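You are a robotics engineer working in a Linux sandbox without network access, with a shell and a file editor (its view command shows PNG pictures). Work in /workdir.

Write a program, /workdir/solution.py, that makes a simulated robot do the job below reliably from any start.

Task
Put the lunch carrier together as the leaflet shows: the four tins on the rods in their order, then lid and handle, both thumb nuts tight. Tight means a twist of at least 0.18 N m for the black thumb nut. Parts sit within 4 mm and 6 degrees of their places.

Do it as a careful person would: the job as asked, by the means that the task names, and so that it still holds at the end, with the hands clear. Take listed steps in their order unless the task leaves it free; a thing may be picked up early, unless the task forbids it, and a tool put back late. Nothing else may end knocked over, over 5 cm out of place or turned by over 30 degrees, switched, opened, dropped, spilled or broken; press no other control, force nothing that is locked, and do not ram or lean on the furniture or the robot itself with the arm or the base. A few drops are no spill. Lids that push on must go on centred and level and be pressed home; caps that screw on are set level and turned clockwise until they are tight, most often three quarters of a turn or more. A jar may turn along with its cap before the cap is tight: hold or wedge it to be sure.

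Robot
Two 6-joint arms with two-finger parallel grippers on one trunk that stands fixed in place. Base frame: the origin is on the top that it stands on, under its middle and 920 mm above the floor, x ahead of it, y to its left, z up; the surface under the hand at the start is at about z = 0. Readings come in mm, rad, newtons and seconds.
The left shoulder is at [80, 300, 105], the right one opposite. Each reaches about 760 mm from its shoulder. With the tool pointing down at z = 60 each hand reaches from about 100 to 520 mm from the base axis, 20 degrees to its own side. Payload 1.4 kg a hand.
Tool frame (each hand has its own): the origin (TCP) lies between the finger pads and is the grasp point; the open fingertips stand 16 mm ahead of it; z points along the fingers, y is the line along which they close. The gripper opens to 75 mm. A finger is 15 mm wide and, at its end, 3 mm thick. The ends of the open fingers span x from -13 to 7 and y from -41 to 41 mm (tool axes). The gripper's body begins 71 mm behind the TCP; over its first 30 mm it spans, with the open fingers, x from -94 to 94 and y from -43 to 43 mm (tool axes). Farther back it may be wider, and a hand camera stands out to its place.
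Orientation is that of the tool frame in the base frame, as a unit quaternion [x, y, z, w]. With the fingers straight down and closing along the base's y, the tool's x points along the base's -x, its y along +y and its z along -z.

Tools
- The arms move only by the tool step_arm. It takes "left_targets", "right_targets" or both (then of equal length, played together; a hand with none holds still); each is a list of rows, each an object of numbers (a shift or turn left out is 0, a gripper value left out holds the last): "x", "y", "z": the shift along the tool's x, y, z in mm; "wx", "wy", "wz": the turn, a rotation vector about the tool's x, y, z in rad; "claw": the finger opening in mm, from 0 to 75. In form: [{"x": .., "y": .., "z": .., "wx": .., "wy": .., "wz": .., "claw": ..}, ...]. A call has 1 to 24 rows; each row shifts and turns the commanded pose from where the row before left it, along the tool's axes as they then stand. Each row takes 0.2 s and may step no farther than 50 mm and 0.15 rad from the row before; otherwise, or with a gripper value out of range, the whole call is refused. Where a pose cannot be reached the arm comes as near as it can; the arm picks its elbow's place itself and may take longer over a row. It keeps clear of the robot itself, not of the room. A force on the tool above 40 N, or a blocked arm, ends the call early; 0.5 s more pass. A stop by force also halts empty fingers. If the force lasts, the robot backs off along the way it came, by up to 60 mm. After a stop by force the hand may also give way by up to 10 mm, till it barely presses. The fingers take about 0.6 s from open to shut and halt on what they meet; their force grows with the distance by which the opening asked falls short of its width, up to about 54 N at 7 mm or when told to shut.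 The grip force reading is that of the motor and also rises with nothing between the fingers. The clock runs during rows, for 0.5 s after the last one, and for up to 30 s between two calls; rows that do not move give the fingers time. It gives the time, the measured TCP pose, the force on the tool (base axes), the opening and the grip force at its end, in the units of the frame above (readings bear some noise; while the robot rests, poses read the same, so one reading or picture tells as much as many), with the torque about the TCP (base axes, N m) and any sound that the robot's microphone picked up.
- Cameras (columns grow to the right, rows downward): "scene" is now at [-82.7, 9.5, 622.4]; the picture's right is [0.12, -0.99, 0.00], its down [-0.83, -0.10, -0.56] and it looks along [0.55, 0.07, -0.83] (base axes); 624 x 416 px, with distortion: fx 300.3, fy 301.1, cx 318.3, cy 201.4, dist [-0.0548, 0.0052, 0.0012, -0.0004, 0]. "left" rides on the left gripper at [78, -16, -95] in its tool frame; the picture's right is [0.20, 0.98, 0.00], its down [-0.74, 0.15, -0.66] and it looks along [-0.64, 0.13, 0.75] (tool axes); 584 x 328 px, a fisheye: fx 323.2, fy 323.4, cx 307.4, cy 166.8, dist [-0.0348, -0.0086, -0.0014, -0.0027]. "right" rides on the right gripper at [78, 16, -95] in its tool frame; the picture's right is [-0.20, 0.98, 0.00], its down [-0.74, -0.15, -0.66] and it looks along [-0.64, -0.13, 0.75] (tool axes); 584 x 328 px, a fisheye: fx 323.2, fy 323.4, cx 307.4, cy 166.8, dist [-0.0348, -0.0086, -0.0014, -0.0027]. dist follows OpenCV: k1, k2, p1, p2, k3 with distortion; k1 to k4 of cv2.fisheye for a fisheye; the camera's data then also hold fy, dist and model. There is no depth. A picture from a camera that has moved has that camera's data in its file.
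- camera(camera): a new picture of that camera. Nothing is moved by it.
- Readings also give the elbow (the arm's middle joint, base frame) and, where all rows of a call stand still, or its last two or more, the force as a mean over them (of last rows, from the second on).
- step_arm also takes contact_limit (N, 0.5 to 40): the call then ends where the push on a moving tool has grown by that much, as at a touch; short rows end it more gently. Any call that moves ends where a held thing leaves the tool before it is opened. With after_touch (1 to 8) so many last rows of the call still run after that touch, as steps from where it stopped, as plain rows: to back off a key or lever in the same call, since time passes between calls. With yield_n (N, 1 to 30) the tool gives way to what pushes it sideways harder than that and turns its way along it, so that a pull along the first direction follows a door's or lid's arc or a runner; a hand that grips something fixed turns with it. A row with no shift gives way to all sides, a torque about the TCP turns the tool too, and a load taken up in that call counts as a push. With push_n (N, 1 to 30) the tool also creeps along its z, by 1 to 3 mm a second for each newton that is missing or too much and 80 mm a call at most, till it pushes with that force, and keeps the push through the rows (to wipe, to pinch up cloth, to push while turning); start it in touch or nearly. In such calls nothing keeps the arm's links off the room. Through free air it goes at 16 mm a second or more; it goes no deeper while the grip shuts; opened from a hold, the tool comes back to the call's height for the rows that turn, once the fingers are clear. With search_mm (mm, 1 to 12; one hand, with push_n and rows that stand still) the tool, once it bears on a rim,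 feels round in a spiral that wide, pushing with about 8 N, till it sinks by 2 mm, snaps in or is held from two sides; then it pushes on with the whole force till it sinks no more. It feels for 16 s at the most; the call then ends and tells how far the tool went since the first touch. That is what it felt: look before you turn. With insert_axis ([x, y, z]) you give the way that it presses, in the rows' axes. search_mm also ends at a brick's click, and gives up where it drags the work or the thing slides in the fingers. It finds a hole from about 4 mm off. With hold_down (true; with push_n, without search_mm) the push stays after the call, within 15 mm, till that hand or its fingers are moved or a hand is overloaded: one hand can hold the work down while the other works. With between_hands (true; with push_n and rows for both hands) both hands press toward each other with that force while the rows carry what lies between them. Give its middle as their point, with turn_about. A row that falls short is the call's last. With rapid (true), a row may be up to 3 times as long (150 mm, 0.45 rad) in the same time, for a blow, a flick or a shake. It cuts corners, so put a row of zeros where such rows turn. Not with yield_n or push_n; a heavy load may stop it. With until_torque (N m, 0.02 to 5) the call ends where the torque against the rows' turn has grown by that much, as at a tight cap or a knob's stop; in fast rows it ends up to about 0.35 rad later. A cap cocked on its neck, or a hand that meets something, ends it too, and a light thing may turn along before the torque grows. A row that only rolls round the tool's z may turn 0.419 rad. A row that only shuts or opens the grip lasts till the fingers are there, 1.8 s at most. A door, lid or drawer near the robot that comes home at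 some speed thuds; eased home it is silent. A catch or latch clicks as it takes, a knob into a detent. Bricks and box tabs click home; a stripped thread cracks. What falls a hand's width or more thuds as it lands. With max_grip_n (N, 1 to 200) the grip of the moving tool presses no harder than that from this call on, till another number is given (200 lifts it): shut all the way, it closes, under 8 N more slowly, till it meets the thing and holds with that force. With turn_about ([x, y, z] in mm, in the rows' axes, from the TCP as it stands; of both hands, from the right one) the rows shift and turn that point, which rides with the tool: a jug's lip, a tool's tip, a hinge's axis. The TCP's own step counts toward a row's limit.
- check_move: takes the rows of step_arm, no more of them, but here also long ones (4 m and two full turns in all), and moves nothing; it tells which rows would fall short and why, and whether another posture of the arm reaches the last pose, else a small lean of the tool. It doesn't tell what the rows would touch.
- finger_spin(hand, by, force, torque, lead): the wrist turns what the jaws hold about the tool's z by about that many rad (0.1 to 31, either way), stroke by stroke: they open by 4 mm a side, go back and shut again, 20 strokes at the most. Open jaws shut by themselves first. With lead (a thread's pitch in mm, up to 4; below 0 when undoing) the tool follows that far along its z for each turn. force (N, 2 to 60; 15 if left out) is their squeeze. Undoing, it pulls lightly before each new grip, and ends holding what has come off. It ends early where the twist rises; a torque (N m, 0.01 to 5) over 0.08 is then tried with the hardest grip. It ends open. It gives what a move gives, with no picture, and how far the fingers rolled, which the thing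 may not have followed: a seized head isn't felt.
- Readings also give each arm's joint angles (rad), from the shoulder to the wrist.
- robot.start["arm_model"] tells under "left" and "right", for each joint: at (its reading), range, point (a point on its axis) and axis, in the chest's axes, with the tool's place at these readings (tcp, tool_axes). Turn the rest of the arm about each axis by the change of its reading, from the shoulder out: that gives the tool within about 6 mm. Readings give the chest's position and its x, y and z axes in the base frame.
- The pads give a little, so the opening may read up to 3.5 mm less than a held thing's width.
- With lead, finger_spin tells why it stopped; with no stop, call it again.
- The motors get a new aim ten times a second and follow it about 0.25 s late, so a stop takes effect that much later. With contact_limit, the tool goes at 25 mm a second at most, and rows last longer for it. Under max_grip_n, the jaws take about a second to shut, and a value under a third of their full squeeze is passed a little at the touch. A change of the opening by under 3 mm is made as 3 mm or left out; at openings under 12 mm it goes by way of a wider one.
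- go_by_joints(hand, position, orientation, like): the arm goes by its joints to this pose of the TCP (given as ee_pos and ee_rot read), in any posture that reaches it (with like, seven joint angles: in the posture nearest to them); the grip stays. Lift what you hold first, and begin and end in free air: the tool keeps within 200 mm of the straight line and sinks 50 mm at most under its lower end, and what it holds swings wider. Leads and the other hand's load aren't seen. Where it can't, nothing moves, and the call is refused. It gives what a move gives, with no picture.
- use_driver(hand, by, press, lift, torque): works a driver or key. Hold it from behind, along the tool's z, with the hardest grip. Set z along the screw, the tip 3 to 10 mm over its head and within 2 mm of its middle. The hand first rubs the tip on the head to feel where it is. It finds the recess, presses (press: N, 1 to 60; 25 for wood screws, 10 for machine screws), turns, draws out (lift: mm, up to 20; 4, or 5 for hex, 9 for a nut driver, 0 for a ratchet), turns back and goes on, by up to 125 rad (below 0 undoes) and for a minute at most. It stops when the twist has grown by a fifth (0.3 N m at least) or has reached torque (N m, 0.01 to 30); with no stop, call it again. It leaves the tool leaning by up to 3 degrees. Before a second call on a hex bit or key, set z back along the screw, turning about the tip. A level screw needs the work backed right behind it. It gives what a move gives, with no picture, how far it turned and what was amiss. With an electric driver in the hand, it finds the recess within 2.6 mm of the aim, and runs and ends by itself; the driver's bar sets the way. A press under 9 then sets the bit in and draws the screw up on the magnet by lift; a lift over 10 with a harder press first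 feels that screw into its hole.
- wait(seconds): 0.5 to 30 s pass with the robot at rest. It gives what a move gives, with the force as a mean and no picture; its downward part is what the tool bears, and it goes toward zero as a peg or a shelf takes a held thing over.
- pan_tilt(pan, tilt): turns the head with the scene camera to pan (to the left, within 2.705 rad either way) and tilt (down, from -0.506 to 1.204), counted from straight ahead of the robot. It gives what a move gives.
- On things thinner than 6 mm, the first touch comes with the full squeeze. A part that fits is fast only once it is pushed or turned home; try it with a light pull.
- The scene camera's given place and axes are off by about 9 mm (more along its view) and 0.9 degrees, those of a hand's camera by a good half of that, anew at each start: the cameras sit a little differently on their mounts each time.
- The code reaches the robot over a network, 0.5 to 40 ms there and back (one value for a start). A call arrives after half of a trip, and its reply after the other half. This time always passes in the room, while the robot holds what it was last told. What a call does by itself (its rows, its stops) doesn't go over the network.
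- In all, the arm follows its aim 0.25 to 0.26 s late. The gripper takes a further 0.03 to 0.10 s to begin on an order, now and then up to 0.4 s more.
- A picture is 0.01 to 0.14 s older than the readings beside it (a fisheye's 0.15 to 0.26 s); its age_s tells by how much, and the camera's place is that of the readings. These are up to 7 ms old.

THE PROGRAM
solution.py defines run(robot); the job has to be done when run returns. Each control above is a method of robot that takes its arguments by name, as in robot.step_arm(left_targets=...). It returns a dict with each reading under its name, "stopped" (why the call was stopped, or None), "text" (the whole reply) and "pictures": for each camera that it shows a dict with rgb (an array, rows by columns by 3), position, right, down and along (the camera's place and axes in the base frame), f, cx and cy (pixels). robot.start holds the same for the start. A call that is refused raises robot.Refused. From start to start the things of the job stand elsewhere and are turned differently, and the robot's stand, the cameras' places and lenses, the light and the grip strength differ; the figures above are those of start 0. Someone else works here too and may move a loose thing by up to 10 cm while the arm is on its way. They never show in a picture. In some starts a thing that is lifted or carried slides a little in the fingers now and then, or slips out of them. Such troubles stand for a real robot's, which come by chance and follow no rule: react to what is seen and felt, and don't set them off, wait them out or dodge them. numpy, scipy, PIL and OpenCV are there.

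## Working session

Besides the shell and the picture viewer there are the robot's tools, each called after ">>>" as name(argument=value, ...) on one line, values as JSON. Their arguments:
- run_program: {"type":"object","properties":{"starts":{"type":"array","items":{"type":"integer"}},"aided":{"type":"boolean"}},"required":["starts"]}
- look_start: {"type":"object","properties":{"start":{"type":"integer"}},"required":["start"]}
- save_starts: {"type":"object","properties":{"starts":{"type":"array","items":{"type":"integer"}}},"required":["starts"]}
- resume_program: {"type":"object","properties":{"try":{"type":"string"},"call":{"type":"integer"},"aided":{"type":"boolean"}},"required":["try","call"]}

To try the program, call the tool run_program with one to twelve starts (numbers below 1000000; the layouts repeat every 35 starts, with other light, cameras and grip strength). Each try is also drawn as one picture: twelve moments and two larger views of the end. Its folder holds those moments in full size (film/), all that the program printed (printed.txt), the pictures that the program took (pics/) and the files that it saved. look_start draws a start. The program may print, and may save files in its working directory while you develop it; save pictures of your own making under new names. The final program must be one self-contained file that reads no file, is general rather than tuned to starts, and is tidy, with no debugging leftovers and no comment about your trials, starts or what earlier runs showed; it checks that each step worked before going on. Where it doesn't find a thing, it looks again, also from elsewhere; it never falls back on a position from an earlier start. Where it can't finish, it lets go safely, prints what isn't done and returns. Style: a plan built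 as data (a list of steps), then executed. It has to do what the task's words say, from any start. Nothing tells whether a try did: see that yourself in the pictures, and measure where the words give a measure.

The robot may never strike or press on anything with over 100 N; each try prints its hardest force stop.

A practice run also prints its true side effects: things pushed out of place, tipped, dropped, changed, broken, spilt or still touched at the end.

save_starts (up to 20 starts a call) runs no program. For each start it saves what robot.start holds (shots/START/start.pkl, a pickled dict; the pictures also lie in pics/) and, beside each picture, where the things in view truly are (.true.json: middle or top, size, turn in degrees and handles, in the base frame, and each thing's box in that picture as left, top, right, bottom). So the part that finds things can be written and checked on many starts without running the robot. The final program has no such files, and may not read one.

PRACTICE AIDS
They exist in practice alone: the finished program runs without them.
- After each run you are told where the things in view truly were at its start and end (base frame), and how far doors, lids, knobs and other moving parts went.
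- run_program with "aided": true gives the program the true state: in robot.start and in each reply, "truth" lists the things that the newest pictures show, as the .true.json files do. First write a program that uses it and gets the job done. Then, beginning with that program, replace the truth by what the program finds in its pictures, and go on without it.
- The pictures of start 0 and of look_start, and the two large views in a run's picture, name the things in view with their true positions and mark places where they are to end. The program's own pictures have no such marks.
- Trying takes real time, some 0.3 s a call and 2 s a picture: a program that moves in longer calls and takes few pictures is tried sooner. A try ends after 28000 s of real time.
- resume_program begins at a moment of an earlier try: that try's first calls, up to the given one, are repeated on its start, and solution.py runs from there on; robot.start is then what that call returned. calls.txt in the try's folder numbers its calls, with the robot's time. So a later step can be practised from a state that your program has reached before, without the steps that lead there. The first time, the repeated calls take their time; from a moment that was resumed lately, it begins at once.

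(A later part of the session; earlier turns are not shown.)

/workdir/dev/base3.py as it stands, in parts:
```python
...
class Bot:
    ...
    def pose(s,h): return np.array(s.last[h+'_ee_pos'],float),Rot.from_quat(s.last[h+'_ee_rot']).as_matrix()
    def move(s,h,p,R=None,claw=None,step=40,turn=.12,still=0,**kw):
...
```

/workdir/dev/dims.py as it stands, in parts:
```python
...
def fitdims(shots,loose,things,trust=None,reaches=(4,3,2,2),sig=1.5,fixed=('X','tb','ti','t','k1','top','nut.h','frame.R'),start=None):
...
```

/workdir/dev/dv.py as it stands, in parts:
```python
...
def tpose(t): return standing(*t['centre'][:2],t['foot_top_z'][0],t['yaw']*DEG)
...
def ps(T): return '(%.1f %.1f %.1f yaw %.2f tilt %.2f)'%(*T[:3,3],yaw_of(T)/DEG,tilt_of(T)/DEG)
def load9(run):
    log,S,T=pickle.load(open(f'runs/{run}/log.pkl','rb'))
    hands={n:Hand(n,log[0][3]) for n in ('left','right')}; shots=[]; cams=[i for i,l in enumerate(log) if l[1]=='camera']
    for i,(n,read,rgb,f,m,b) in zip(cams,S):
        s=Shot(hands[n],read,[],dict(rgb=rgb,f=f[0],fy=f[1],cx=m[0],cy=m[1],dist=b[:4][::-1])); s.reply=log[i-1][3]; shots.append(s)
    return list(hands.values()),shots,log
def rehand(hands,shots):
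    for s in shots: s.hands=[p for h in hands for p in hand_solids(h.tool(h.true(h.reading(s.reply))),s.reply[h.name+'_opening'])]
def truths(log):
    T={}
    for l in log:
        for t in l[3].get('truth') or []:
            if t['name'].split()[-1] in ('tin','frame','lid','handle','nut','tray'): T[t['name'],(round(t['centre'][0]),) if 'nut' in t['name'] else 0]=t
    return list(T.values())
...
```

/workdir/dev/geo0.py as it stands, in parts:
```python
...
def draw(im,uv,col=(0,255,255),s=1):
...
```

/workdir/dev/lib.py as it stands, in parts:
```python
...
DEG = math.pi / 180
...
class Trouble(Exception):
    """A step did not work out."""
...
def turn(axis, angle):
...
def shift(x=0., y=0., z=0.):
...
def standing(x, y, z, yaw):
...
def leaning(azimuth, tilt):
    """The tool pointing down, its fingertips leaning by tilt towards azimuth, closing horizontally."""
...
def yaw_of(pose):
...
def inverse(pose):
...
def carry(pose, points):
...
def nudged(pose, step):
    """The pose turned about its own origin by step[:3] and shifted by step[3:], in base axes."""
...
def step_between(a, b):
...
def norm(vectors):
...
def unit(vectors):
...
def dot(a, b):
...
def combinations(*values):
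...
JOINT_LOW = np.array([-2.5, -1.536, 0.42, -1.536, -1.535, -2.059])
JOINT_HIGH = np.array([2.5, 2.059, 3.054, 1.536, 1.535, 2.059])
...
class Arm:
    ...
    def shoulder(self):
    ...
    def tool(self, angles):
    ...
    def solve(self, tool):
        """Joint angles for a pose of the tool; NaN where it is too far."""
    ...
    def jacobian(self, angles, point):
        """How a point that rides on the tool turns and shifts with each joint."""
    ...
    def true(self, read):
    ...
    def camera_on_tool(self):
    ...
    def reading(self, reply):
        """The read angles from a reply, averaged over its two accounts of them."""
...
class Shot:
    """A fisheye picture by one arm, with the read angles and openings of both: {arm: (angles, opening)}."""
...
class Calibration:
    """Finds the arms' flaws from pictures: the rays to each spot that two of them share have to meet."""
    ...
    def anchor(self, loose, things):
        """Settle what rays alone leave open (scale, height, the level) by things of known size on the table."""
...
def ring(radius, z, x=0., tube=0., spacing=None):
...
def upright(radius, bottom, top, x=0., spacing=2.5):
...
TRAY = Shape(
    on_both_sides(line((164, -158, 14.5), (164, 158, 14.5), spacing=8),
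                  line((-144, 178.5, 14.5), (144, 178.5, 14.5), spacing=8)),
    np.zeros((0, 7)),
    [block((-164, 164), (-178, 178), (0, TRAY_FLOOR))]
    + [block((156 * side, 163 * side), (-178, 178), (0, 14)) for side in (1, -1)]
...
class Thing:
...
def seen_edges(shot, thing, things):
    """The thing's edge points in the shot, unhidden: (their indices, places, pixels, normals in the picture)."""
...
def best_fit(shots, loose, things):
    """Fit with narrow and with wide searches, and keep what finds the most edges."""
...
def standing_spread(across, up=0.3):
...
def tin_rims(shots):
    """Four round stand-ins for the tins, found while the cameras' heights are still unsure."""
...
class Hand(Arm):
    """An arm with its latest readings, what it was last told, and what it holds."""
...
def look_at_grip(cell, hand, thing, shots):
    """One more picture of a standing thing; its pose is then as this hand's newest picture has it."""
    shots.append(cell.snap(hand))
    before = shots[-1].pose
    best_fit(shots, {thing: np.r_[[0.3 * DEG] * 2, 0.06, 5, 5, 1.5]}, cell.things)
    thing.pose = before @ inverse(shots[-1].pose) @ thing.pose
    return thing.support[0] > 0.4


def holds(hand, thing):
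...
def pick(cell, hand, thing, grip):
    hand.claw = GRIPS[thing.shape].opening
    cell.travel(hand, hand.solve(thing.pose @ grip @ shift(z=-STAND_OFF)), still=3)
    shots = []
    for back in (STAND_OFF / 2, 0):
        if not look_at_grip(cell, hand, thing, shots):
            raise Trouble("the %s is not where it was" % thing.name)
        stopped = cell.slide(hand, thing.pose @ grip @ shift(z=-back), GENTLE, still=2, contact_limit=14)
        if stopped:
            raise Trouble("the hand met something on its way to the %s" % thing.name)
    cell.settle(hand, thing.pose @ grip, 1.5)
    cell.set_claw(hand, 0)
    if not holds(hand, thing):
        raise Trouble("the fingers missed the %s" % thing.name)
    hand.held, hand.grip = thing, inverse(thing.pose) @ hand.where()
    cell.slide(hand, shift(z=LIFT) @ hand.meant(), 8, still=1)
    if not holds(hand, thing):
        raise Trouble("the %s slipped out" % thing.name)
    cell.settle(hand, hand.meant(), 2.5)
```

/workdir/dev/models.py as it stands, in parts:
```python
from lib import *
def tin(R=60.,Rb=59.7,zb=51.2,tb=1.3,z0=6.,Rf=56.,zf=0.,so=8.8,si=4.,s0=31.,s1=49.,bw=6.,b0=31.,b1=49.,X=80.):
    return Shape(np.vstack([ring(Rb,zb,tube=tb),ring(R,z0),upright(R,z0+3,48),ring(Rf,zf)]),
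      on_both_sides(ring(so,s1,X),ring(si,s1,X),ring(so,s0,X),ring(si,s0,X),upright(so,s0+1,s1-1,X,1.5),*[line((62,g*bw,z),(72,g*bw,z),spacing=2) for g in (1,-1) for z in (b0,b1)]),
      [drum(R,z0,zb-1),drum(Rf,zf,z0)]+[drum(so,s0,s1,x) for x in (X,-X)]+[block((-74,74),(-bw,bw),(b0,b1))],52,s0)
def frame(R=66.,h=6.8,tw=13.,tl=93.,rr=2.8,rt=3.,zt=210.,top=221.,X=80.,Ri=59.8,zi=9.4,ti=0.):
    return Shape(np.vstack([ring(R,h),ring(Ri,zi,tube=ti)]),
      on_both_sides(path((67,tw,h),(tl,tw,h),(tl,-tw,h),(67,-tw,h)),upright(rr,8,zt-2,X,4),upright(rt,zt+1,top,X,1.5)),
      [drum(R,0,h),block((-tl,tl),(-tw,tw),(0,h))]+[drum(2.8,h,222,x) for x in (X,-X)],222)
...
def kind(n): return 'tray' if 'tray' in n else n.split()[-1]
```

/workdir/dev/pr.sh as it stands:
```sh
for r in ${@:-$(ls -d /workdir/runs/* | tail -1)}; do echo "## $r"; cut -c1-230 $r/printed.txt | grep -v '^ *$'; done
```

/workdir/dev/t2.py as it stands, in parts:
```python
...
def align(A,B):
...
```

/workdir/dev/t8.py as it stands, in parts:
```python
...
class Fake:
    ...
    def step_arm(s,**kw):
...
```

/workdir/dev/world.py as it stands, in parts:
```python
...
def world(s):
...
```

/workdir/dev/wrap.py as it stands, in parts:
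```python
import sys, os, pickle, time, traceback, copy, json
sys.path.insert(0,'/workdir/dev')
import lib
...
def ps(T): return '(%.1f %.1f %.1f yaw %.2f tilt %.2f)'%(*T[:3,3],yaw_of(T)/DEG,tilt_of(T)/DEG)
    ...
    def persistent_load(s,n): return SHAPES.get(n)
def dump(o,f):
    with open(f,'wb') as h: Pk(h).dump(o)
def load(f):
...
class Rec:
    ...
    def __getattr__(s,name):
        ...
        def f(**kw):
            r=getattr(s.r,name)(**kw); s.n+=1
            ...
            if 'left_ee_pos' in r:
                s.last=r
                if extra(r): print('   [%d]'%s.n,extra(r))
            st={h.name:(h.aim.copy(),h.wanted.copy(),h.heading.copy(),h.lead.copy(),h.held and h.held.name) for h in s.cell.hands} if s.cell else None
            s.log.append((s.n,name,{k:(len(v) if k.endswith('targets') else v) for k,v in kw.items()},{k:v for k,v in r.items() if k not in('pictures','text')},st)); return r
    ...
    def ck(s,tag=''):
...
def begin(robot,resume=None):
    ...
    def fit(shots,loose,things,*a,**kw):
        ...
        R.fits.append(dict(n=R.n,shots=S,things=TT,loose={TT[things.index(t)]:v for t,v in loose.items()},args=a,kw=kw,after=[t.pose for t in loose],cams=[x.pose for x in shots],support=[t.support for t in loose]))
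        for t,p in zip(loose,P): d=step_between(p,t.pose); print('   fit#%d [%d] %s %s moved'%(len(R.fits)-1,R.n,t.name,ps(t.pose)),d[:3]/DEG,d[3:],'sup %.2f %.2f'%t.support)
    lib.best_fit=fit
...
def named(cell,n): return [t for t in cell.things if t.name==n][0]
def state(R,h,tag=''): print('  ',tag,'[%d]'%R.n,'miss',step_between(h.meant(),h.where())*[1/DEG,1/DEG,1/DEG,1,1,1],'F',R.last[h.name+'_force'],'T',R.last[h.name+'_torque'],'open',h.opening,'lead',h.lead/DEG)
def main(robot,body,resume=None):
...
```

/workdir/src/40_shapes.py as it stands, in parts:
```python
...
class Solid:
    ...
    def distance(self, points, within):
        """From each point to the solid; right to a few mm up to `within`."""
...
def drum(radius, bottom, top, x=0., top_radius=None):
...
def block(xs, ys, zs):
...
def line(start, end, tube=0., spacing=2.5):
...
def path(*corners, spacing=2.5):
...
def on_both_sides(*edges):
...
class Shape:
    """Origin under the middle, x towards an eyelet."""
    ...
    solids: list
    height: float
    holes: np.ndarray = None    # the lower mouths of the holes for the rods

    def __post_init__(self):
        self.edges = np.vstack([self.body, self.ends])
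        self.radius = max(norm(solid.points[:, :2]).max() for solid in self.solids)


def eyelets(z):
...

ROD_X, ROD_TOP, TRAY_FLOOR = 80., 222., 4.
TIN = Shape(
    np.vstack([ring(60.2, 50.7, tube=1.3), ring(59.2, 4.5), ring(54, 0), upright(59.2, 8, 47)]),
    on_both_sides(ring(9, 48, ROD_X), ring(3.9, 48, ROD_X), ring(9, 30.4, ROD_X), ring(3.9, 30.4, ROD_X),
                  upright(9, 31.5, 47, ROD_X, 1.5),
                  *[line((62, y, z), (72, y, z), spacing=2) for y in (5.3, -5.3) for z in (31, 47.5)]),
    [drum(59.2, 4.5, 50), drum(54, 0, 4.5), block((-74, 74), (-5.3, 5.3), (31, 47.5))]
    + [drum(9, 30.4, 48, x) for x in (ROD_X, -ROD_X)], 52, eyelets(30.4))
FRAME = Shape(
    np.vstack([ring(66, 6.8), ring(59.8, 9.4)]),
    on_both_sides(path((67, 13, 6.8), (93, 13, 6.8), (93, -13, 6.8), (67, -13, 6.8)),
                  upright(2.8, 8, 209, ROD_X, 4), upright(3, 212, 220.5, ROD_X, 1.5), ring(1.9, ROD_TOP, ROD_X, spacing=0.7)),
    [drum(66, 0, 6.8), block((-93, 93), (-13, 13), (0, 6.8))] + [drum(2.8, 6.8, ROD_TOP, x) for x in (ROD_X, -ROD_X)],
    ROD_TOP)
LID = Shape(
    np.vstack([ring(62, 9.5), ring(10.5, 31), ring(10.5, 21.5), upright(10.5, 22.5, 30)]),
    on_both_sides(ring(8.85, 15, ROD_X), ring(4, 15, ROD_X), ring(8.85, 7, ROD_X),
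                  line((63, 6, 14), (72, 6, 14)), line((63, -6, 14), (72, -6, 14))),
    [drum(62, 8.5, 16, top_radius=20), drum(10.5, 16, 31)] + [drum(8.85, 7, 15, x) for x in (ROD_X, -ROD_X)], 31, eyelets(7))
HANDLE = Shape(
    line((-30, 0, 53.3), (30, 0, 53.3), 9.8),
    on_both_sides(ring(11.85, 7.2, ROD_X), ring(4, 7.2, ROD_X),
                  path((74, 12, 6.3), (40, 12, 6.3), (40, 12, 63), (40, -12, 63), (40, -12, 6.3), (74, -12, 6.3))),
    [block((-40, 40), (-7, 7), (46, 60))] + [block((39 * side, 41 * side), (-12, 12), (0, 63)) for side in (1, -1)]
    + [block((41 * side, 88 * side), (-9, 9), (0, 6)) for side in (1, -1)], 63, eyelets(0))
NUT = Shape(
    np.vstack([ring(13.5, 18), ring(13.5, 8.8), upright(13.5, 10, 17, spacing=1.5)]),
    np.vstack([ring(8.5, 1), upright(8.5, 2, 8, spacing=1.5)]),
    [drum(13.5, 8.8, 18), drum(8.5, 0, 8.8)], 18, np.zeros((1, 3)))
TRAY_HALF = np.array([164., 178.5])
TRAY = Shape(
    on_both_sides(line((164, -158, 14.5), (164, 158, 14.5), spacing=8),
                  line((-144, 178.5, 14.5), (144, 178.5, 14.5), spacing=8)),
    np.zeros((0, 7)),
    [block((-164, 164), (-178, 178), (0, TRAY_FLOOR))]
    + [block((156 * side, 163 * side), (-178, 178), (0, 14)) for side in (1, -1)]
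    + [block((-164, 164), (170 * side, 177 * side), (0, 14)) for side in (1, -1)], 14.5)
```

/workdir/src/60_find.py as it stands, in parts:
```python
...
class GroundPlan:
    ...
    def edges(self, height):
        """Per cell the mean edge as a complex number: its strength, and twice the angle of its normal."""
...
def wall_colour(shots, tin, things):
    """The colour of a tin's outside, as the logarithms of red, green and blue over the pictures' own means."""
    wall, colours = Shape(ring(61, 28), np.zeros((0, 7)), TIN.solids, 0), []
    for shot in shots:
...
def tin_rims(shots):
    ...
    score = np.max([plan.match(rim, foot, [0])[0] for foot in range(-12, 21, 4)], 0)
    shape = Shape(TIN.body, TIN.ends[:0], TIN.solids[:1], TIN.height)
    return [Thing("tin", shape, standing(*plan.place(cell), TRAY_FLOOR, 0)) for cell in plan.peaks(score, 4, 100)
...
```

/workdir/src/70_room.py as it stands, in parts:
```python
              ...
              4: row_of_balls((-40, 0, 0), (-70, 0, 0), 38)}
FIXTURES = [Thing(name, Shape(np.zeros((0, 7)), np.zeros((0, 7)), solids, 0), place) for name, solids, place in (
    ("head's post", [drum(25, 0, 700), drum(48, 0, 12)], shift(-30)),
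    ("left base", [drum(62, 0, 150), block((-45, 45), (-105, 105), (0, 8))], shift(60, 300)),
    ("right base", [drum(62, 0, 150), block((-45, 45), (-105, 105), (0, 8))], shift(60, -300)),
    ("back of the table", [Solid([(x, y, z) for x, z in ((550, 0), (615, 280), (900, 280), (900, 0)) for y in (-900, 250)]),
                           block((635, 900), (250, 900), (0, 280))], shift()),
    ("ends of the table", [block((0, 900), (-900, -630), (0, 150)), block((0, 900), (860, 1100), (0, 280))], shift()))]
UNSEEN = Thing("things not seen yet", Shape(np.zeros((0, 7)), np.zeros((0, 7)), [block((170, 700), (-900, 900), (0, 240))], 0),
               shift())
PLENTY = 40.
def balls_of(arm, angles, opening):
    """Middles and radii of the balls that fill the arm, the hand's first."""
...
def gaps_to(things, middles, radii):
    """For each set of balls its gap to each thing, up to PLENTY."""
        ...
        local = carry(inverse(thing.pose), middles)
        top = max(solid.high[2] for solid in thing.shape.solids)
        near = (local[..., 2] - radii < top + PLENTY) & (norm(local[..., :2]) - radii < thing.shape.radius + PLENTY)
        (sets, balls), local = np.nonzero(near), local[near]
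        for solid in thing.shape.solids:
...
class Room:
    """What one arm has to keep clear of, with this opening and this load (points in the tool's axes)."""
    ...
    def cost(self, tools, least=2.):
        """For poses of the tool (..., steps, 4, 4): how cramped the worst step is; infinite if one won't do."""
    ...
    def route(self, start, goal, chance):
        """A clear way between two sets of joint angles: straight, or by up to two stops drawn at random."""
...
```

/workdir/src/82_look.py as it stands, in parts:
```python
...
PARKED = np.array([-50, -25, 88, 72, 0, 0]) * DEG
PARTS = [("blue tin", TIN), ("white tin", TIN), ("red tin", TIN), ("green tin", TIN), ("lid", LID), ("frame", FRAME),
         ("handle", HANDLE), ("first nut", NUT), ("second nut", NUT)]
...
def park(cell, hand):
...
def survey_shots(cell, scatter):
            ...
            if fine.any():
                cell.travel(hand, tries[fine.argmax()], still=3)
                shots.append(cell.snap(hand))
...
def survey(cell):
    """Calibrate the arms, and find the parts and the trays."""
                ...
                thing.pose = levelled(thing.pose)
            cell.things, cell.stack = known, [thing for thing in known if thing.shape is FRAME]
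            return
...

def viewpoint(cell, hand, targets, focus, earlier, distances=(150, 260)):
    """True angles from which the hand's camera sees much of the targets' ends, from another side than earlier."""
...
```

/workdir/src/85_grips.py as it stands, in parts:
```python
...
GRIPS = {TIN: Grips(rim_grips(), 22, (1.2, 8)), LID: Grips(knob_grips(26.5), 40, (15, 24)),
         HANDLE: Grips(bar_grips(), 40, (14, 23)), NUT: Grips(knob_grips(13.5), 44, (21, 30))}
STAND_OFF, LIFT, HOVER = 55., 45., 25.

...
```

```bash
cd /workdir && python3 - <<'E'
s=open('dev/dv.py').read()
a=s.index('def load9'); b=s.index('def truths')
s=s[:a]+'''def load9(run):
    log,S,T=pickle.load(open(f'runs/{run}/log.pkl','rb'))
    hands={n:Hand(n,log[0][3]) for n in ('left','right')}; shots=[]; cams=[i for i,l in enumerate(log) if l[1]=='camera']
    for i,(n,read,rgb,f,m,b) in zip(cams,S):
        r=log[i-1][3]; shots.append(Shot(hands[n],{h:(h.reading(r),r[h.name+'_opening']) for h in hands.values()},dict(rgb=rgb,f=f[0],fy=f[1],cx=m[0],cy=m[1],dist=b[:4][::-1])))
    return list(hands.values()),shots,log
'''+s[b:]
open('dev/dv.py','w').write(s)
s=open('dev/models.py').read()
s=s.replace("R=60.,Rb=59.7,zb=51.2,tb=1.3,z0=6.,Rf=56.,zf=0.,so=8.8,si=4.,s0=31.,s1=49.,bw=6.,b0=31.,b1=49.","R=59.,Rb=59.7,zb=50.7,tb=1.3,z0=4.5,Rf=54.,zf=0.,so=9.,si=4.,s0=30.4,s1=48.,bw=5.3,b0=31.,b1=47.5")
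s=s.replace("upright(rt,zt+1,top,X,1.5)),","upright(rt,zt+1,top,X,1.5),ring(1.9,222,X,spacing=.7)),").replace("zt=210.,top=221.","zt=211.,top=220.5")
open('dev/models.py','w').write(s)
E
cat > dev/t24.py <<'E'
from dv import *
import dims, models
from t2 import align
for run in sys.argv[1:]:
    hands,shots,log=load9(run); T=truths(log)
    C=Calibration(hands,shots); rims=tin_rims(shots); C.anchor({r:standing_spread(8) for r in rims},rims)
    tins=[t for t in T if t['name'].endswith('tin')]; P=np.array([tpose(t)[:2,3] for t in tins]); Q=np.array([min((r.pose[:2,3] for r in rims),key=lambda q:norm(q-p)) for p in P]); G=align(P,Q)
    things=[Thing(t['name'],getattr(models,models.kind(t['name']))() if 'tray' not in t['name'] else TRAY,G@tpose(t)) for t in T]; p0=[t.pose for t in things]
    L=[t for t in things if t.shape is not TRAY]
    C.anchor({t:standing_spread(2,.05) for t in L},things)
    P=np.array([t.pose[:3,3] for t in things]); Q=np.array([tpose(t)[:3,3] for t in T]); G=align(P[:,:2],Q[:,:2]); d=carry(G,P)-Q; Qc=Q-Q.mean(0)
    print(run,'scale %.4f'%((d*Qc)[:,:2].sum()/(Qc[:,:2]**2).sum()),'res',np.abs(d).max(0))
    trust=np.linalg.inv(C.moves@C.covariance@C.moves.T)
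    dims.fitdims(shots,{t:np.r_[1e-5,1e-5,.01,1,1,.02] for t in L},things,trust,fixed=('X','tb','ti','top','nut.h','frame.R','zf','Rf','k1','zt'))
E
ls dev/t2.py && (python3 dev/t24.py 009_start3 009_start5 > /tmp/a.txt & python3 dev/t24.py 009_start0 009_start22 > /tmp/b.txt; wait; cat /tmp/a.txt /tmp/b.txt)
```

```text
dev/t2.py
009_start3 scale 0.0020 res [0.42 1.28 0.03]
   frame h=6.87 tw=12.36 tl=91.91 rr=2.79 rt=3.25 Ri=59.37 zi=9.12
   handle gr=9.92 gz=53.13 sx=40.27 sw=12.00 fz=6.48 so=11.35 si=4.04 s1=7.59
   lid R=61.67 z=9.22 kr=10.37 k0=20.88? so=8.74 si=3.82 s0=6.46? s1=15.10 bw=5.71 bz=14.04?
   nut R=13.45 R0=10.05? z0=8.64? zb=2.91?
   tin R=60.50 Rb=59.35 zb=50.96 z0=6.35 so=8.49 si=4.07 s0=31.46? s1=48.82 bw=5.57 b0=31.83? b1=47.40?
009_start5 scale 0.0011 res [0.44 0.94 0.03]
   frame h=6.98 tw=12.96 tl=92.29 rr=2.73 rt=3.14 Ri=59.51 zi=8.69
   handle gr=9.98 gz=53.30? sx=40.44 sw=12.10 fz=6.57? so=11.58 si=3.95 s1=7.43
   lid R=62.00 z=9.40 kr=10.36 k0=20.98? so=8.79 si=3.79 s0=6.24? s1=15.15 bw=5.91 bz=14.37?
   nut R=13.44 R0=13.46 z0=8.55? zb=8.31?
   tin R=60.52 Rb=59.16 zb=51.43 z0=6.40 so=8.63 si=3.92 s0=31.84? s1=48.75 bw=5.82 b0=32.38? b1=47.96
009_start0 scale 0.0009 res [0.59 0.71 0.06]
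   frame h=6.94 tw=12.29 tl=92.16 rr=2.71 rt=3.10 Ri=59.58 zi=9.26
   handle gr=9.86 gz=52.63 sx=41.44 sw=11.86 fz=6.05 so=11.56 si=3.95 s1=7.00
   lid R=61.70 z=8.59 kr=10.09 k0=20.36? so=8.85 si=3.60 s0=5.90? s1=14.76 bw=5.89 bz=13.62?
   nut R=13.58 R0=10.40? z0=8.76? zb=3.08?
   tin R=60.24 Rb=59.34 zb=51.30 z0=5.83? so=8.62 si=3.90 s0=31.75? s1=48.87 bw=5.73 b0=32.29? b1=47.76?
009_start22 scale 0.0011 res [0.45 1.07 0.06]
   frame h=6.15 tw=12.74 tl=92.18 rr=2.81 rt=3.11 Ri=59.42 zi=8.39
   handle gr=9.85 gz=52.10 sx=41.63 sw=11.69 fz=5.70? so=11.54 si=4.06 s1=6.52
   lid R=61.73 z=8.61 kr=10.14 k0=19.95? so=8.67 si=3.78 s0=5.37? s1=14.43 bw=5.77 bz=13.50?
   nut R=13.53 R0=10.48? z0=8.20? zb=3.12?
   tin R=60.42 Rb=59.23 zb=50.95 z0=5.97 so=8.56 si=3.94 s0=31.25? s1=48.41 bw=5.79 b0=32.10? b1=47.34
```

```bash
cd /workdir && python3 - <<'E'
s=open('src/40_shapes.py').read()
a=s.index('TIN = Shape('); b=s.index('TRAY_HALF')
s=s[:a]+'''TIN = Shape(
    np.vstack([ring(59.7, 50.9, tube=1.3), ring(59.8, 5.5), ring(54.5, 0), upright(59.8, 8, 47)]),
    on_both_sides(ring(8.8, 48.3, ROD_X), ring(4, 48.3, ROD_X), ring(8.8, 30.7, ROD_X), ring(4, 30.7, ROD_X),
                  upright(8.8, 32, 47, ROD_X, 1.5),
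                  *[line((62, y, z), (72, y, z), spacing=2) for y in (5.7, -5.7) for z in (31.5, 47.5)]),
    [drum(59.8, 5.5, 50), drum(54.5, 0, 5.5), block((-74, 74), (-5.7, 5.7), (31.5, 47.5))]
    + [drum(8.8, 30.7, 48.3, x) for x in (ROD_X, -ROD_X)], eyelets(30.7))
FRAME = Shape(
    np.vstack([ring(66, 6.5), ring(59.5, 8.8)]),
    on_both_sides(path((67, 12.7, 6.5), (92.5, 12.7, 6.5), (92.5, -12.7, 6.5), (67, -12.7, 6.5)),
                  upright(2.8, 8, 209, ROD_X, 4), upright(3.1, 212, 220.5, ROD_X, 1.5),
                  ring(1.9, ROD_TOP, ROD_X, spacing=0.7)),
    [drum(66, 0, 6.5), block((-92.5, 92.5), (-12.7, 12.7), (0, 6.5))]
    + [drum(2.8, 6.5, ROD_TOP, x) for x in (ROD_X, -ROD_X)])
LID = Shape(
    np.vstack([ring(61.8, 9), ring(10.3, 31), ring(10.3, 20.7), upright(10.3, 22, 30)]),
    on_both_sides(ring(8.8, 14.9, ROD_X), ring(3.9, 14.9, ROD_X), ring(8.8, 6, ROD_X),
                  line((63, 5.8, 14), (72, 5.8, 14)), line((63, -5.8, 14), (72, -5.8, 14))),
    [drum(61.8, 8, 16, top_radius=20), drum(10.3, 16, 31)] + [drum(8.8, 6, 14.9, x) for x in (ROD_X, -ROD_X)], eyelets(6))
HANDLE = Shape(
    line((-30, 0, 53), (30, 0, 53), 9.9),
    on_both_sides(ring(11.6, 7.1, ROD_X), ring(4, 7.1, ROD_X),
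                  path((74, 12, 6.2), (40.5, 12, 6.2), (40.5, 12, 63), (40.5, -12, 63), (40.5, -12, 6.2), (74, -12, 6.2))),
    [block((-40, 40), (-7, 7), (46, 60))] + [block((39 * side, 41 * side), (-12, 12), (0, 63)) for side in (1, -1)]
    + [block((41 * side, 88 * side), (-9, 9), (0, 6)) for side in (1, -1)], eyelets(0))
NUT = Shape(
    np.vstack([ring(13.5, 18), ring(13.5, 8.5), upright(13.5, 10, 17, spacing=1.5)]),
    np.vstack([ring(8.5, 1), upright(8.5, 2, 8, spacing=1.5)]),
    [drum(13.5, 8.5, 18), drum(8.5, 0, 8.5)], np.zeros((1, 3)))
'''+s[b:]
s=s.replace("    height: float\n","").replace("(0, 14)) for side in (1, -1)], 14.5)","(0, 14)) for side in (1, -1)])")
s=s.replace('''        self.radius = max(norm(solid.points[:, :2]).max() for solid in self.solids)
''','''        self.points = np.vstack([solid.points for solid in self.solids])
        self.radius, self.height = norm(self.points[:, :2]).max(), self.points[:, 2].max()
''')
s=s.replace("TRAY_HALF = np.array([164., 178.5])\n","")
s=s.replace('''    [block((-164, 164), (-178, 178), (0, TRAY_FLOOR))]''','''    [block((-164, 164), (-178, 178), (0, TRAY_FLOOR))]''')
s=s.replace("""line((-144, 178.5, 14.5), (144, 178.5, 14.5), spacing=8)),
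    np.zeros((0, 7)),""","""line((-144, 178.5, 14.5), (144, 178.5, 14.5), spacing=8)),
    NO_EDGES,""").replace("ROD_X, ROD_TOP, TRAY_FLOOR =","NO_EDGES = np.zeros((0, 7))\nROD_X, ROD_TOP, TRAY_FLOOR =")
open('src/40_shapes.py','w').write(s)
s=open('src/60_find.py').read()
s=s.replace("Shape(ring(61, 28), np.zeros((0, 7)), TIN.solids, 0)","Shape(ring(61, 28), NO_EDGES, TIN.solids)").replace("Shape(TIN.body, TIN.ends[:0], TIN.solids[:1], TIN.height)","Shape(TIN.body, NO_EDGES, TIN.solids[:1])")
open('src/60_find.py','w').write(s)
s=open('src/70_room.py').read()
s=s.replace("Shape(np.zeros((0, 7)), np.zeros((0, 7)), solids, 0)","Shape(NO_EDGES, NO_EDGES, solids)")
s=s.replace('''Shape(np.zeros((0, 7)), np.zeros((0, 7)), [block((170, 700), (-900, 900), (0, 240))], 0),
               shift())''','''Shape(NO_EDGES, NO_EDGES, [block((170, 700), (-900, 900), (0, 240))]), shift())''')
s=s.replace('''        top = max(solid.high[2] for solid in thing.shape.solids)
        near = (local[..., 2] - radii < top + PLENTY) & (norm(local[..., :2]) - radii < thing.shape.radius + PLENTY)
''','''        near = (local[..., 2] - radii < thing.shape.height + PLENTY) & (
            norm(local[..., :2]) - radii < thing.shape.radius + PLENTY)
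''')
open('src/70_room.py','w').write(s)
E
cat > src/80_cell.py <<'E'


# ---------------------------------------------------------------- moving

STICKING = np.array([.05, .12, .05, .6, .6, .62]) * DEG          # how far a moving joint trails its aim
TIN_SAG = np.array([0, .0016, .0018, .018, .019, .025]) * DEG    # how far a tin bends each joint, per mm of lever
QUICK, LADEN, GENTLE = 32., 16., 5.                              # mm a row
NARROW = 20.


class Hand(Arm):
    """An arm with its latest readings, what it was last told, and what it holds."""

    def __init__(self, name, reply):
        super().__init__(name)
        self.hear(reply)
        self.aim = self.wanted = self.now
        self.heading, self.claw = np.zeros(6), min(self.opening, 75.)
        self.held, self.grip, self.taken_from, self.last_shot = None, None, None, None

    def hear(self, reply):
        self.now, self.opening = self.reading(reply), reply[self.name + "_opening"]

    def where(self):
        return self.tool(self.true(self.now))

    def meant(self):
        return self.tool(self.true(self.wanted))

    def miss(self, goal):
        """How far from where the goal has them the held thing's holes are, or else the fingertips."""
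        marks = carry(inverse(self.grip), self.held.shape.holes) if self.held else [[0, 0, 10]]
        return carry(self.where(), marks) - carry(goal, marks)

    def told(self, read):
        """The pose of the tool as the robot reckons it."""
        return self.base @ inverse(self.shoulder()) @ self.tool(read)

    def lead(self, read):
        """How far the aim has to be ahead of the joints, for their friction and for the load."""
        lead = STICKING * self.heading
        if self.held and self.held.shape is TIN:
            lead = lead + TIN_SAG * self.jacobian(read, carry(self.tool(read) @ inverse(self.grip), [[0, 0, 22]])[0])[5]
        return lead

    def learn(self, share):
        """The robot's aim drifts from call to call: put this share of the present miss down to that."""
        self.aim = self.aim - share * (self.wanted - self.now)

    def rows_along(self, reads, pace):
        """Rows for step_arm along these read angles, with a soft start and end."""
        reads = np.vstack([self.wanted, reads])
        tools = self.tool(reads)
        turns = Rotation.from_matrix(tools[1:, :3, :3] @ tools[:-1, :3, :3].transpose(0, 2, 1)).magnitude()
        way = np.r_[0, np.cumsum(np.maximum(norm(np.diff(tools[:, :3, 3], axis=0)), 340 * turns) + 1e-9)]
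        speeds = np.ones(math.ceil(way[-1] / pace + 0.9))
        speeds[[0, -1]] = 0.5
        rows = []
        for mark in way[-1] * np.cumsum(speeds) / speeds.sum():
            wanted = np.array([np.interp(mark, way, joint) for joint in reads.T])
            self.heading = np.where(np.abs(wanted - self.wanted) > 0.04 * DEG, np.sign(wanted - self.wanted), self.heading)
            aim = np.clip(wanted + self.lead(wanted), JOINT_LOW, JOINT_HIGH)
            step = step_between(np.eye(4), inverse(self.told(self.aim)) @ self.told(aim))
            rows.append(dict(zip(("wx", "wy", "wz", "x", "y", "z"), step.tolist())))
            self.aim, self.wanted = aim, wanted
        return rows


class Cell:
    """The robot, and what is known of the things before it."""

    def __init__(self, robot):
        self.robot, self.chance = robot, np.random.default_rng(0)
        self.hands = [Hand(name, robot.start) for name in ("left", "right")]
        self.things, self.frame = [UNSEEN], None
        self.seats = {}    # the parts that are on the rods: their poses in the frame's axes

    def other(self, hand):
        return self.hands[hand is self.hands[0]]

    def named(self, name):
        return next(thing for thing in self.things if thing.name == name)

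    def follow_frame(self):
        for part, seat in self.seats.items():
            part.pose = self.frame.pose @ seat

    def call(self, hand, rows, **options):
        reply = self.robot.step_arm(**{hand.name + "_targets": rows}, **options)
        for each in self.hands:
            each.hear(reply)
            if each.held:
                each.held.pose = each.where() @ inverse(each.grip)
        return reply

    def drive(self, hand, angles, pace, still=1, **options):
        """Follow these true angles; returns why the robot stopped early, if it did."""
        rows = hand.rows_along(hand.read(angles), pace) + [{"x": 0.}] * still
        rows[0]["claw"] = float(hand.claw)
        for at in range(0, len(rows), 24):
            reply = self.call(hand, rows[at:at + 24], **options)
            stopped = reply["stopped"] or ("out of reach" if "out of reach" in reply["text"] else None)
            if stopped:
                hand.aim, hand.wanted, hand.heading = hand.now, hand.now, np.zeros(6)
                return stopped
        return None

    def slide(self, hand, goal, pace, **options):
        """Move the tool straight to a pose."""
        start = hand.meant()
        step = step_between(start, goal)
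        count = 2 + int(norm(step * [25, 25, 25, .1, .1, .1]))
        angles = hand.solve(np.array([nudged(start, share * step) for share in np.linspace(0, 1, count)]))
        if hand.room(angles[1:]).min() < min(0, hand.room(angles[0])) - 0.3 * DEG:
            raise Trouble("the %s arm can't reach there" % hand.name)
        return self.drive(hand, angles, pace, **options)

    def settle(self, hand, goal, within, rounds=10):
        """Come to rest at a pose in free air; returns whether that worked."""
        for _ in range(rounds):
            if self.slide(hand, goal, GENTLE):
                return False
            if norm(hand.miss(goal) * [1, 1, 0.5]).max() < within:
                return True
            hand.learn(0.7)
            behind = hand.wanted - hand.now
            hand.heading = np.where(np.abs(behind) > 0.15 * DEG, np.sign(behind), hand.heading)
        return False

    def set_claw(self, hand, opening, **options):
        hand.claw = opening
        self.call(hand, [{"claw": float(opening)}, {"x": 0.}], **options)

    def room(self, hand, opening=None, without=(), alone=False):
        load = carry(inverse(hand.grip), hand.held.shape.points) if hand.held else np.zeros((0, 3))
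        other = self.other(hand)
        return Room(hand, hand.claw if opening is None else opening,
                    [thing for thing in self.things if thing is not hand.held and thing not in without], load,
                    None if alone else balls_of(other, other.true(other.now), other.opening))

    def travel(self, hand, goal):
        """Bring the arm to these true angles by a clear way."""
        room = self.room(hand, max(hand.claw, hand.opening))
        way = room.route(hand.true(hand.wanted), goal, self.chance)
        stopped = self.drive(hand, way, LADEN if hand.held else QUICK, still=3)
        if stopped:
            raise Trouble("the %s arm stopped on its way: %s" % (hand.name, stopped))
        hand.learn(0.4)

    def snap(self, hand):
        picture = self.robot.camera(camera=hand.name)["pictures"][hand.name]
        hand.last_shot = Shot(hand, {each: (each.now, each.opening) for each in self.hands}, picture)
        return hand.last_shot
E
python3 - <<'E'
s=open('/workdir/src/82_look.py').read()
s=s.replace("cell.travel(hand, tries[fine.argmax()], still=3)","cell.travel(hand, tries[fine.argmax()])")
s=s.replace("cell.things, cell.stack = known, [thing for thing in known if thing.shape is FRAME]","cell.things = known\n            cell.frame = cell.named(\"frame\")")
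s=s[:s.index('def viewpoint')]+'''def stations(cell, hand, targets, focus, count):
    """True angles from which the hand's camera sees much of the targets' ends around the focus, from several sides."""
    tries, draw, hand.claw = 9000, cell.chance.uniform, NARROW
    outward = math.atan2(*(focus - hand.base[:3, 3])[1::-1])
    tools = leaning(outward + draw(-1.3, 1.3, tries), draw(0.1, 1.3, tries)) @ turn(Z, draw(-2, 2, tries))
    cameras = tools @ hand.camera_on_tool()
    rays = unit(np.c_[draw(-0.5, 0.5, tries), draw(-0.3, 0.1, tries), np.ones(tries)])
    rays = (cameras[:, :3, :3] @ rays[..., None])[..., 0]
    tools[:, :3, 3] = focus - draw(150, 270, (tries, 1)) * rays - cameras[:, :3, 3]
    tools = tools[(hand.room(hand.solve(tools)) > 4 * DEG) & (rays[:, 2] < 0.1)][:1200]
    tools = tools[np.isfinite(cell.room(hand).cost(tools[:, None], least=24))][:100]
    if not len(tools):
        raise Trouble("the %s hand finds no place to look from" % hand.name)
    shot, worth, cameras = copy.copy(hand.last_shot), np.zeros(len(tools)), tools @ hand.camera_on_tool()
    shot.postures = {each: (each.now, each.opening) for each in cell.hands}
    things = [thing for thing in cell.things if thing.shape is not TRAY and norm(thing.pose[:2, 3] - focus[:2]) < 100]
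    for k, shot.pose in enumerate(cameras):
        for thing in targets:
            index, points = seen_edges(shot, thing, things)[:2]
            weight = (index >= len(thing.shape.body)) * np.exp(-(norm(points - focus) / 130) ** 4)
            weight *= 200 / norm(points - shot.pose[:3, 3])
            worth[k] += sum(math.sqrt(weight[side * thing.shape.edges[index, 0] > 0].sum()) for side in (1, -1))
    ways, chosen = unit(focus - cameras[:, :3, 3]), []
    for _ in range(count):
        chosen.append(worth.argmax())
        worth *= 1 - 0.9 * np.maximum(dot(ways, ways[chosen[-1]]), 0) ** 4
    return list(hand.solve(tools[chosen]))


def views_from(cell, hand, places):
    """A picture from each of the places, beginning with the nearest."""
    shots, left = [], list(places)
    while left:
        left.sort(key=lambda place: -norm(place - hand.true(hand.wanted)))
        place = left.pop()
        if norm(place - hand.true(hand.wanted)) > 0.01:
            cell.travel(hand, place)
        shots.append(cell.snap(hand))
    return shots
'''
open('/workdir/src/82_look.py','w').write(s)
s=open('/workdir/src/85_grips.py').read()
s=s[:s.index('STAND_OFF, LIFT')]+'''STAND_OFF, LIFT = 55., 45.
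DETOUR = 400.    # what it costs to put a thing down on the way


def grip_steps(tools, lift):
    """The tool at a grip, on its way there along the fingers, and above it."""
    return np.stack([tools @ shift(z=-back) for back in (0, STAND_OFF / 2, STAND_OFF)]
                    + [shift(z=up) @ tools for up in np.linspace(0, lift, 2 + int(lift // 35))[1:]], -3)


def grip_cost(cell, hand, thing, poses, grips, lift=LIFT):
    """[pose, grip]: how awkward it is for the hand to take or leave the thing there."""
    room = Room(hand, GRIPS[thing.shape].opening, [other for other in cell.things if other is not thing])
    tools = poses[:, None] @ grips
    return room.cost(grip_steps(tools, lift)) + (np.arccos(-tools[..., 2, 2]) / DEG - 30) ** 2 / 4


def free_places(cell, thing):
    """Poses in which the thing can stand for a while: on the table or on a tray's floor, clear of all else."""
    x, y, yaw = combinations(np.arange(130, 480, 25), np.arange(-200, 620, 25), np.arange(0, 180, 22.5) * DEG)
    poses, others = standing(x, y, 0, yaw), [other for other in cell.things if other is not thing]
    for tray in (other for other in others if other.shape is TRAY):
        poses[tray.shape.solids[0].distance(carry(inverse(tray.pose), poses[:, :3, 3]), 1) < 1, 2, 3] = TRAY_FLOOR
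    solids = [copy.copy(other) for other in others]
    for tray in (other for other in solids if other.shape is TRAY):
        tray.shape = Shape(NO_EDGES, NO_EDGES, TRAY.solids[1:])
    outline = thing.shape.edges[::6, :3] * [1, 1, 0] + [0, 0, 3]
    gaps = gaps_to(solids + FIXTURES, carry(poses, outline), np.zeros(len(outline))).min(1)
    apart = np.min([norm(poses[:, :2, 3] - other.pose[:2, 3]) for other in others if other.shape is not TRAY], 0)
    poses = poses[(gaps > 14) & (apart > 70)]
    poses = poses[cell.chance.permutation(len(poses))[:120]]
    return np.concatenate([poses, poses @ turn(Z, math.pi)])


def next_move(cell, thing, goal_costs):
    """How to bring the thing nearer to its goal: (hand, grip, where to put it down or None for the goal itself).

    goal_costs holds for each hand and grip how awkward the goal is to reach so."""
    grips, moves = GRIPS[thing.shape].poses, []
    here = {hand: grip_cost(cell, hand, thing, thing.pose[None], grips)[0] for hand in cell.hands}
    for hand in cell.hands:
        costs = here[hand] + goal_costs[hand]
        moves.append((costs.min(), hand, grips[costs.argmin()], None))
    least = min(costs.min() for costs in here.values()) + min(costs.min() for costs in goal_costs.values())
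    if min(move[0] for move in moves) > least + DETOUR:
        places = free_places(cell, thing)

        def by_way_of_places(hand, costs):
            best = np.argsort(costs)[:np.clip(np.sum(costs < costs.min() + DETOUR), 1, 14)]
            total = grip_cost(cell, hand, thing, places, grips[best]) + costs[best]
            return total.min(1), best[total.argmin(1)]

        onward = np.min([by_way_of_places(hand, goal_costs[hand])[0] for hand in cell.hands], 0)
        for hand in cell.hands:
            costs, chosen = by_way_of_places(hand, here[hand])
            best = np.argmin(costs + onward)
            moves.append((costs[best] + onward[best] + DETOUR, hand, grips[chosen[best]], places[best]))
    cost, *move = min(moves, key=lambda move: move[0])
    if not np.isfinite(cost):
        raise Trouble("no way to bring the %s to its place" % thing.name)
    return move
'''
open('/workdir/src/85_grips.py','w').write(s)
E
cat > src/88_skills.py <<'E'


# ---------------------------------------------------------------- taking and leaving things

def look_closely(cell, hand, thing, shots):
    """One more picture of a standing thing; its pose is then as this hand's newest picture has it."""
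    shots.append(cell.snap(hand))
    before = shots[-1].pose
    best_fit(shots, {thing: np.r_[[0.3 * DEG] * 2, 0.06, 5, 5, 1.5]}, cell.things)
    thing.pose = before @ inverse(shots[-1].pose) @ thing.pose
    return thing.support[0] > 0.4


def check_hold(hand):
    low, high = GRIPS[hand.held.shape].width
    if not low < hand.opening < high:
        name, hand.held = hand.held.name, None
        raise Trouble("the fingers don't hold the %s" % name)


def pick(cell, hand, thing, grip):
    park(cell, cell.other(hand))
    hand.claw, shots = GRIPS[thing.shape].opening, []
    cell.travel(hand, hand.solve(thing.pose @ grip @ shift(z=-STAND_OFF)))
    for back, within in ((STAND_OFF / 2, 2), (0, 1.2)):
        if not look_closely(cell, hand, thing, shots):
            raise Trouble("the %s is not where it was" % thing.name)
        goal = thing.pose @ grip @ shift(z=-back)
        if cell.slide(hand, goal, GENTLE, contact_limit=20) or norm(hand.miss(goal)) > 7:
            raise Trouble("the hand met something on its way to the %s" % thing.name)
        hand.learn(0.7)
        cell.settle(hand, goal, within, rounds=4)
    cell.set_claw(hand, 0)
    hand.held, hand.grip, hand.taken_from = thing, inverse(thing.pose) @ hand.where(), thing.pose
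    check_hold(hand)
    hand.wanted = hand.now
    cell.slide(hand, shift(z=LIFT) @ hand.meant(), 8)
    check_hold(hand)
    hand.learn(0.7)


def let_go(cell, hand):
    """Open the fingers, with the arm at ease, and draw back along them."""
    hand.held, hand.wanted, hand.heading = None, hand.now, np.zeros(6)
    cell.slide(hand, hand.where(), GENTLE, still=0)


def set_down(cell, hand, pose):
    """Lower the held thing from just above a pose till it stands, and leave it there."""
    thing, shots = hand.held, []
    for depth in (2, 6, 10, 14):
        cell.slide(hand, shift(z=-depth) @ pose @ hand.grip, GENTLE)
        check_hold(hand)
        if hand.miss(hand.meant())[:, 2].mean() > 3.5:
            break
    if abs(thing.pose[2, 3] - pose[2, 3]) > 9:
        raise Trouble("the %s doesn't come to stand" % thing.name)
    let_go(cell, hand)
    cell.set_claw(hand, GRIPS[thing.shape].opening)
    thing.pose, start = standing(*thing.pose[:2, 3], pose[2, 3], yaw_of(thing.pose)), hand.meant()
    for back in (STAND_OFF / 2, STAND_OFF):
        cell.slide(hand, start @ shift(z=-back), 8, still=2)
        hand.learn(0.7)
        stands = look_closely(cell, hand, thing, shots)
    if not stands:
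        raise Trouble("the %s is not where it was put" % thing.name)


def put_aside(cell, hand, place):
    above = shift(z=LIFT) @ place @ hand.grip
    cell.travel(hand, hand.solve(above))
    check_hold(hand)
    cell.settle(hand, shift(z=10 - LIFT) @ above, 2, rounds=4)
    set_down(cell, hand, place)


def fetch(cell, thing, goal_costs):
    """Get the thing into a hand, in a grip that suits its goal; returns that hand."""
    for _ in range(4):
        hand, grip, place = next_move(cell, thing, goal_costs)
        pick(cell, hand, thing, grip)
        if place is None:
            return hand
        put_aside(cell, hand, place)
    raise Trouble("no grip on the %s that suits its place" % thing.name)


# ---------------------------------------------------------------- putting parts on the rods

CLEAR_ABOVE = ROD_TOP + 13


def gauge(cell, hand, places):
    """Find the held part and the rods in the same pictures, by both hands."""
    part, frame = hand.held, cell.frame
    shots = views_from(cell, cell.other(hand), places) + [cell.snap(hand)]
    check_hold(hand)
    best_fit(shots, {part: np.r_[[3 * DEG] * 3, 4, 4, 4], frame: standing_spread(3, 1)}, cell.things)
    cell.follow_frame()
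    if min(part.support[0], frame.support[1]) < 0.4:
        raise Trouble("the %s and the rods are not where they should be" % part.name)
    hand.grip = inverse(part.pose) @ hand.where()


def slip_over_tips(cell, hand, seat, places):
    """One try at getting the holes over the rods' tips; if it fails the part is back above them."""
    part = hand.held
    depth = min(14., ROD_TOP - part.shape.holes[0, 2] - seat[2, 3] - 3)

    def at(gap):
        return cell.frame.pose @ shift(z=ROD_TOP + gap - part.shape.holes[0, 2] - seat[2, 3]) @ seat @ hand.grip

    cell.settle(hand, at(7), 1.2)
    gauge(cell, hand, places)
    cell.settle(hand, at(4), 0.9, rounds=14)
    for gap in np.linspace(-3, -depth, 3):
        if cell.slide(hand, at(gap), 3) or np.abs(hand.miss(at(gap))).max() > 4:
            break
    else:
        gauge(cell, hand, places)
        if np.abs(hand.miss(at(gap))).max() < 3.5:
            return True
    cell.slide(hand, shift(z=12 - gap) @ hand.meant(), GENTLE)
    gauge(cell, hand, places)
    return False


def put_on_rods(cell, name, height):
    part, frame = cell.named(name), cell.frame
    seats, grips, rise = shift(z=height) @ turn(Z, [0, math.pi]), GRIPS[part.shape].poses, CLEAR_ABOVE - height
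    costs = {hand: grip_cost(cell, hand, part, frame.pose @ seats, grips, rise).min(0) for hand in cell.hands}
    hand = fetch(cell, part, costs)
    seat = seats[grip_cost(cell, hand, part, frame.pose @ seats, hand.grip[None], rise).argmin()]
    above = frame.pose @ shift(z=rise) @ seat @ hand.grip
    cell.travel(hand, hand.solve(above))
    check_hold(hand)
    cell.settle(hand, above, 2.5, rounds=4)
    places = stations(cell, cell.other(hand), [part, frame], frame.pose[:3, 3] + [0, 0, CLEAR_ABOVE], 3)
    gauge(cell, hand, places)
    if not any(slip_over_tips(cell, hand, seat, places) for _ in range(4)):
        raise Trouble("the %s doesn't go onto the rods" % name)
    park(cell, cell.other(hand))
    way = part.pose[2, 3] - height - 8
    for up in np.linspace(way, 0, 2 + int(abs(way) // 50))[1:] if way > 0 else []:
        goal = frame.pose @ shift(z=up + 8) @ seat @ hand.grip
        stopped = cell.slide(hand, goal, GENTLE)
        check_hold(hand)
        if stopped or hand.miss(goal)[:, 2].max() > 7:
            raise Trouble("the %s sticks on the rods" % name)
    set_down(cell, hand, frame.pose @ seat)
    cell.seats[part] = seat
E
python3 dev/build.py
cat > solution.py <<'E'
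import sys; sys.path.insert(0,'/workdir/dev')
from wrap import *
def body(R,cell):
    survey(cell); R.ck('survey')
    for t in cell.things: print(t.name,ps(t.pose))
    for n,z in (('blue tin',6),('white tin',53),('red tin',100),('green tin',147),('lid',193),('handle',207)):
        put_on_rods(cell,n,z); R.ck(n); print('   rel',ps(inverse(cell.frame.pose)@cell.named(n).pose)); cell.follow_frame()
def run(robot): main(robot,body)
E
python3 - <<'E'
s=open('/workdir/dev/wrap.py').read()
s=s.replace("h.heading.copy(),h.lead.copy(),","h.heading.copy(),h.lead(h.wanted),").replace(",'lead',h.lead/DEG)",")")
s=s.replace("def dump(o,f):","def off(t,F):\n    p=carry(inverse(F.pose)@t.pose,t.shape.holes); return (p-np.sign(p[:,:1])*[80,0,0]-[0,0,222]).ravel()\ndef dump(o,f):")
s=s.replace("'sup %.2f %.2f'%t.support)","'sup %.2f %.2f'%t.support,off(t,cell.frame).round(1) if len(loose)>1 and t.shape.holes is not None else '')")
s=s.replace("d[:3]/DEG,d[3:],","(d[:3]/DEG).round(1),d[3:].round(1),")
open('/workdir/dev/wrap.py','w').write(s)
s=open('/workdir/dev/pr.sh').read().replace("grep -v '^ *$'","grep -v '^ *$' | tr -s ' '")
open('/workdir/dev/pr.sh','w').write(s)
E
cat > dev/t25.py <<'E'
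from world import *
for s in (0,5,22):
    cell,N=world(s); cell.frame=N['frame']
    for n,z in (('blue',6),('white',53),('red',100),('green',147),('lid',193),('handle',207)):
        t0=time.time(); part=N[n]; seats=shift(z=z)@turn(Z,[0,math.pi]); costs={h:grip_cost(cell,h,part,cell.frame.pose@seats,GRIPS[part.shape].poses,235-z).min(0) for h in cell.hands}; o=[]
        for k in range(3):
            h,g,p=next_move(cell,part,costs); o.append(h.name+('' if p is None else ps(p)))
            if p is None: break
            part.pose=p
        part.pose=cell.frame.pose@seats[0]; print(s,n,o,'%.1fs'%(time.time()-t0))
E
python3 dev/t25.py
```

```text
0 blue ['left'] 0.1s
0 white ['right(130.0 125.0 0.0 yaw -90.00 tilt 0.00)', 'left'] 2.0s
0 red ['left'] 0.0s
0 green ['left'] 0.0s
0 lid ['right(155.0 125.0 0.0 yaw 45.00 tilt 0.00)', 'left'] 1.1s
0 handle ['left'] 0.0s
5 blue ['left'] 0.1s
5 white ['right(180.0 25.0 0.0 yaw 22.50 tilt 0.00)', 'left'] 2.8s
5 red ['left'] 0.1s
5 green ['left'] 0.1s
5 lid ['right'] 0.0s
5 handle ['right'] 0.0s
22 blue ['left'] 0.1s
22 white ['left'] 0.1s
22 red ['left'] 0.1s
22 green ['left'] 0.0s
22 lid ['right(155.0 125.0 0.0 yaw 0.00 tilt 0.00)', 'left'] 1.1s
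22 handle ['left'] 0.0s
```

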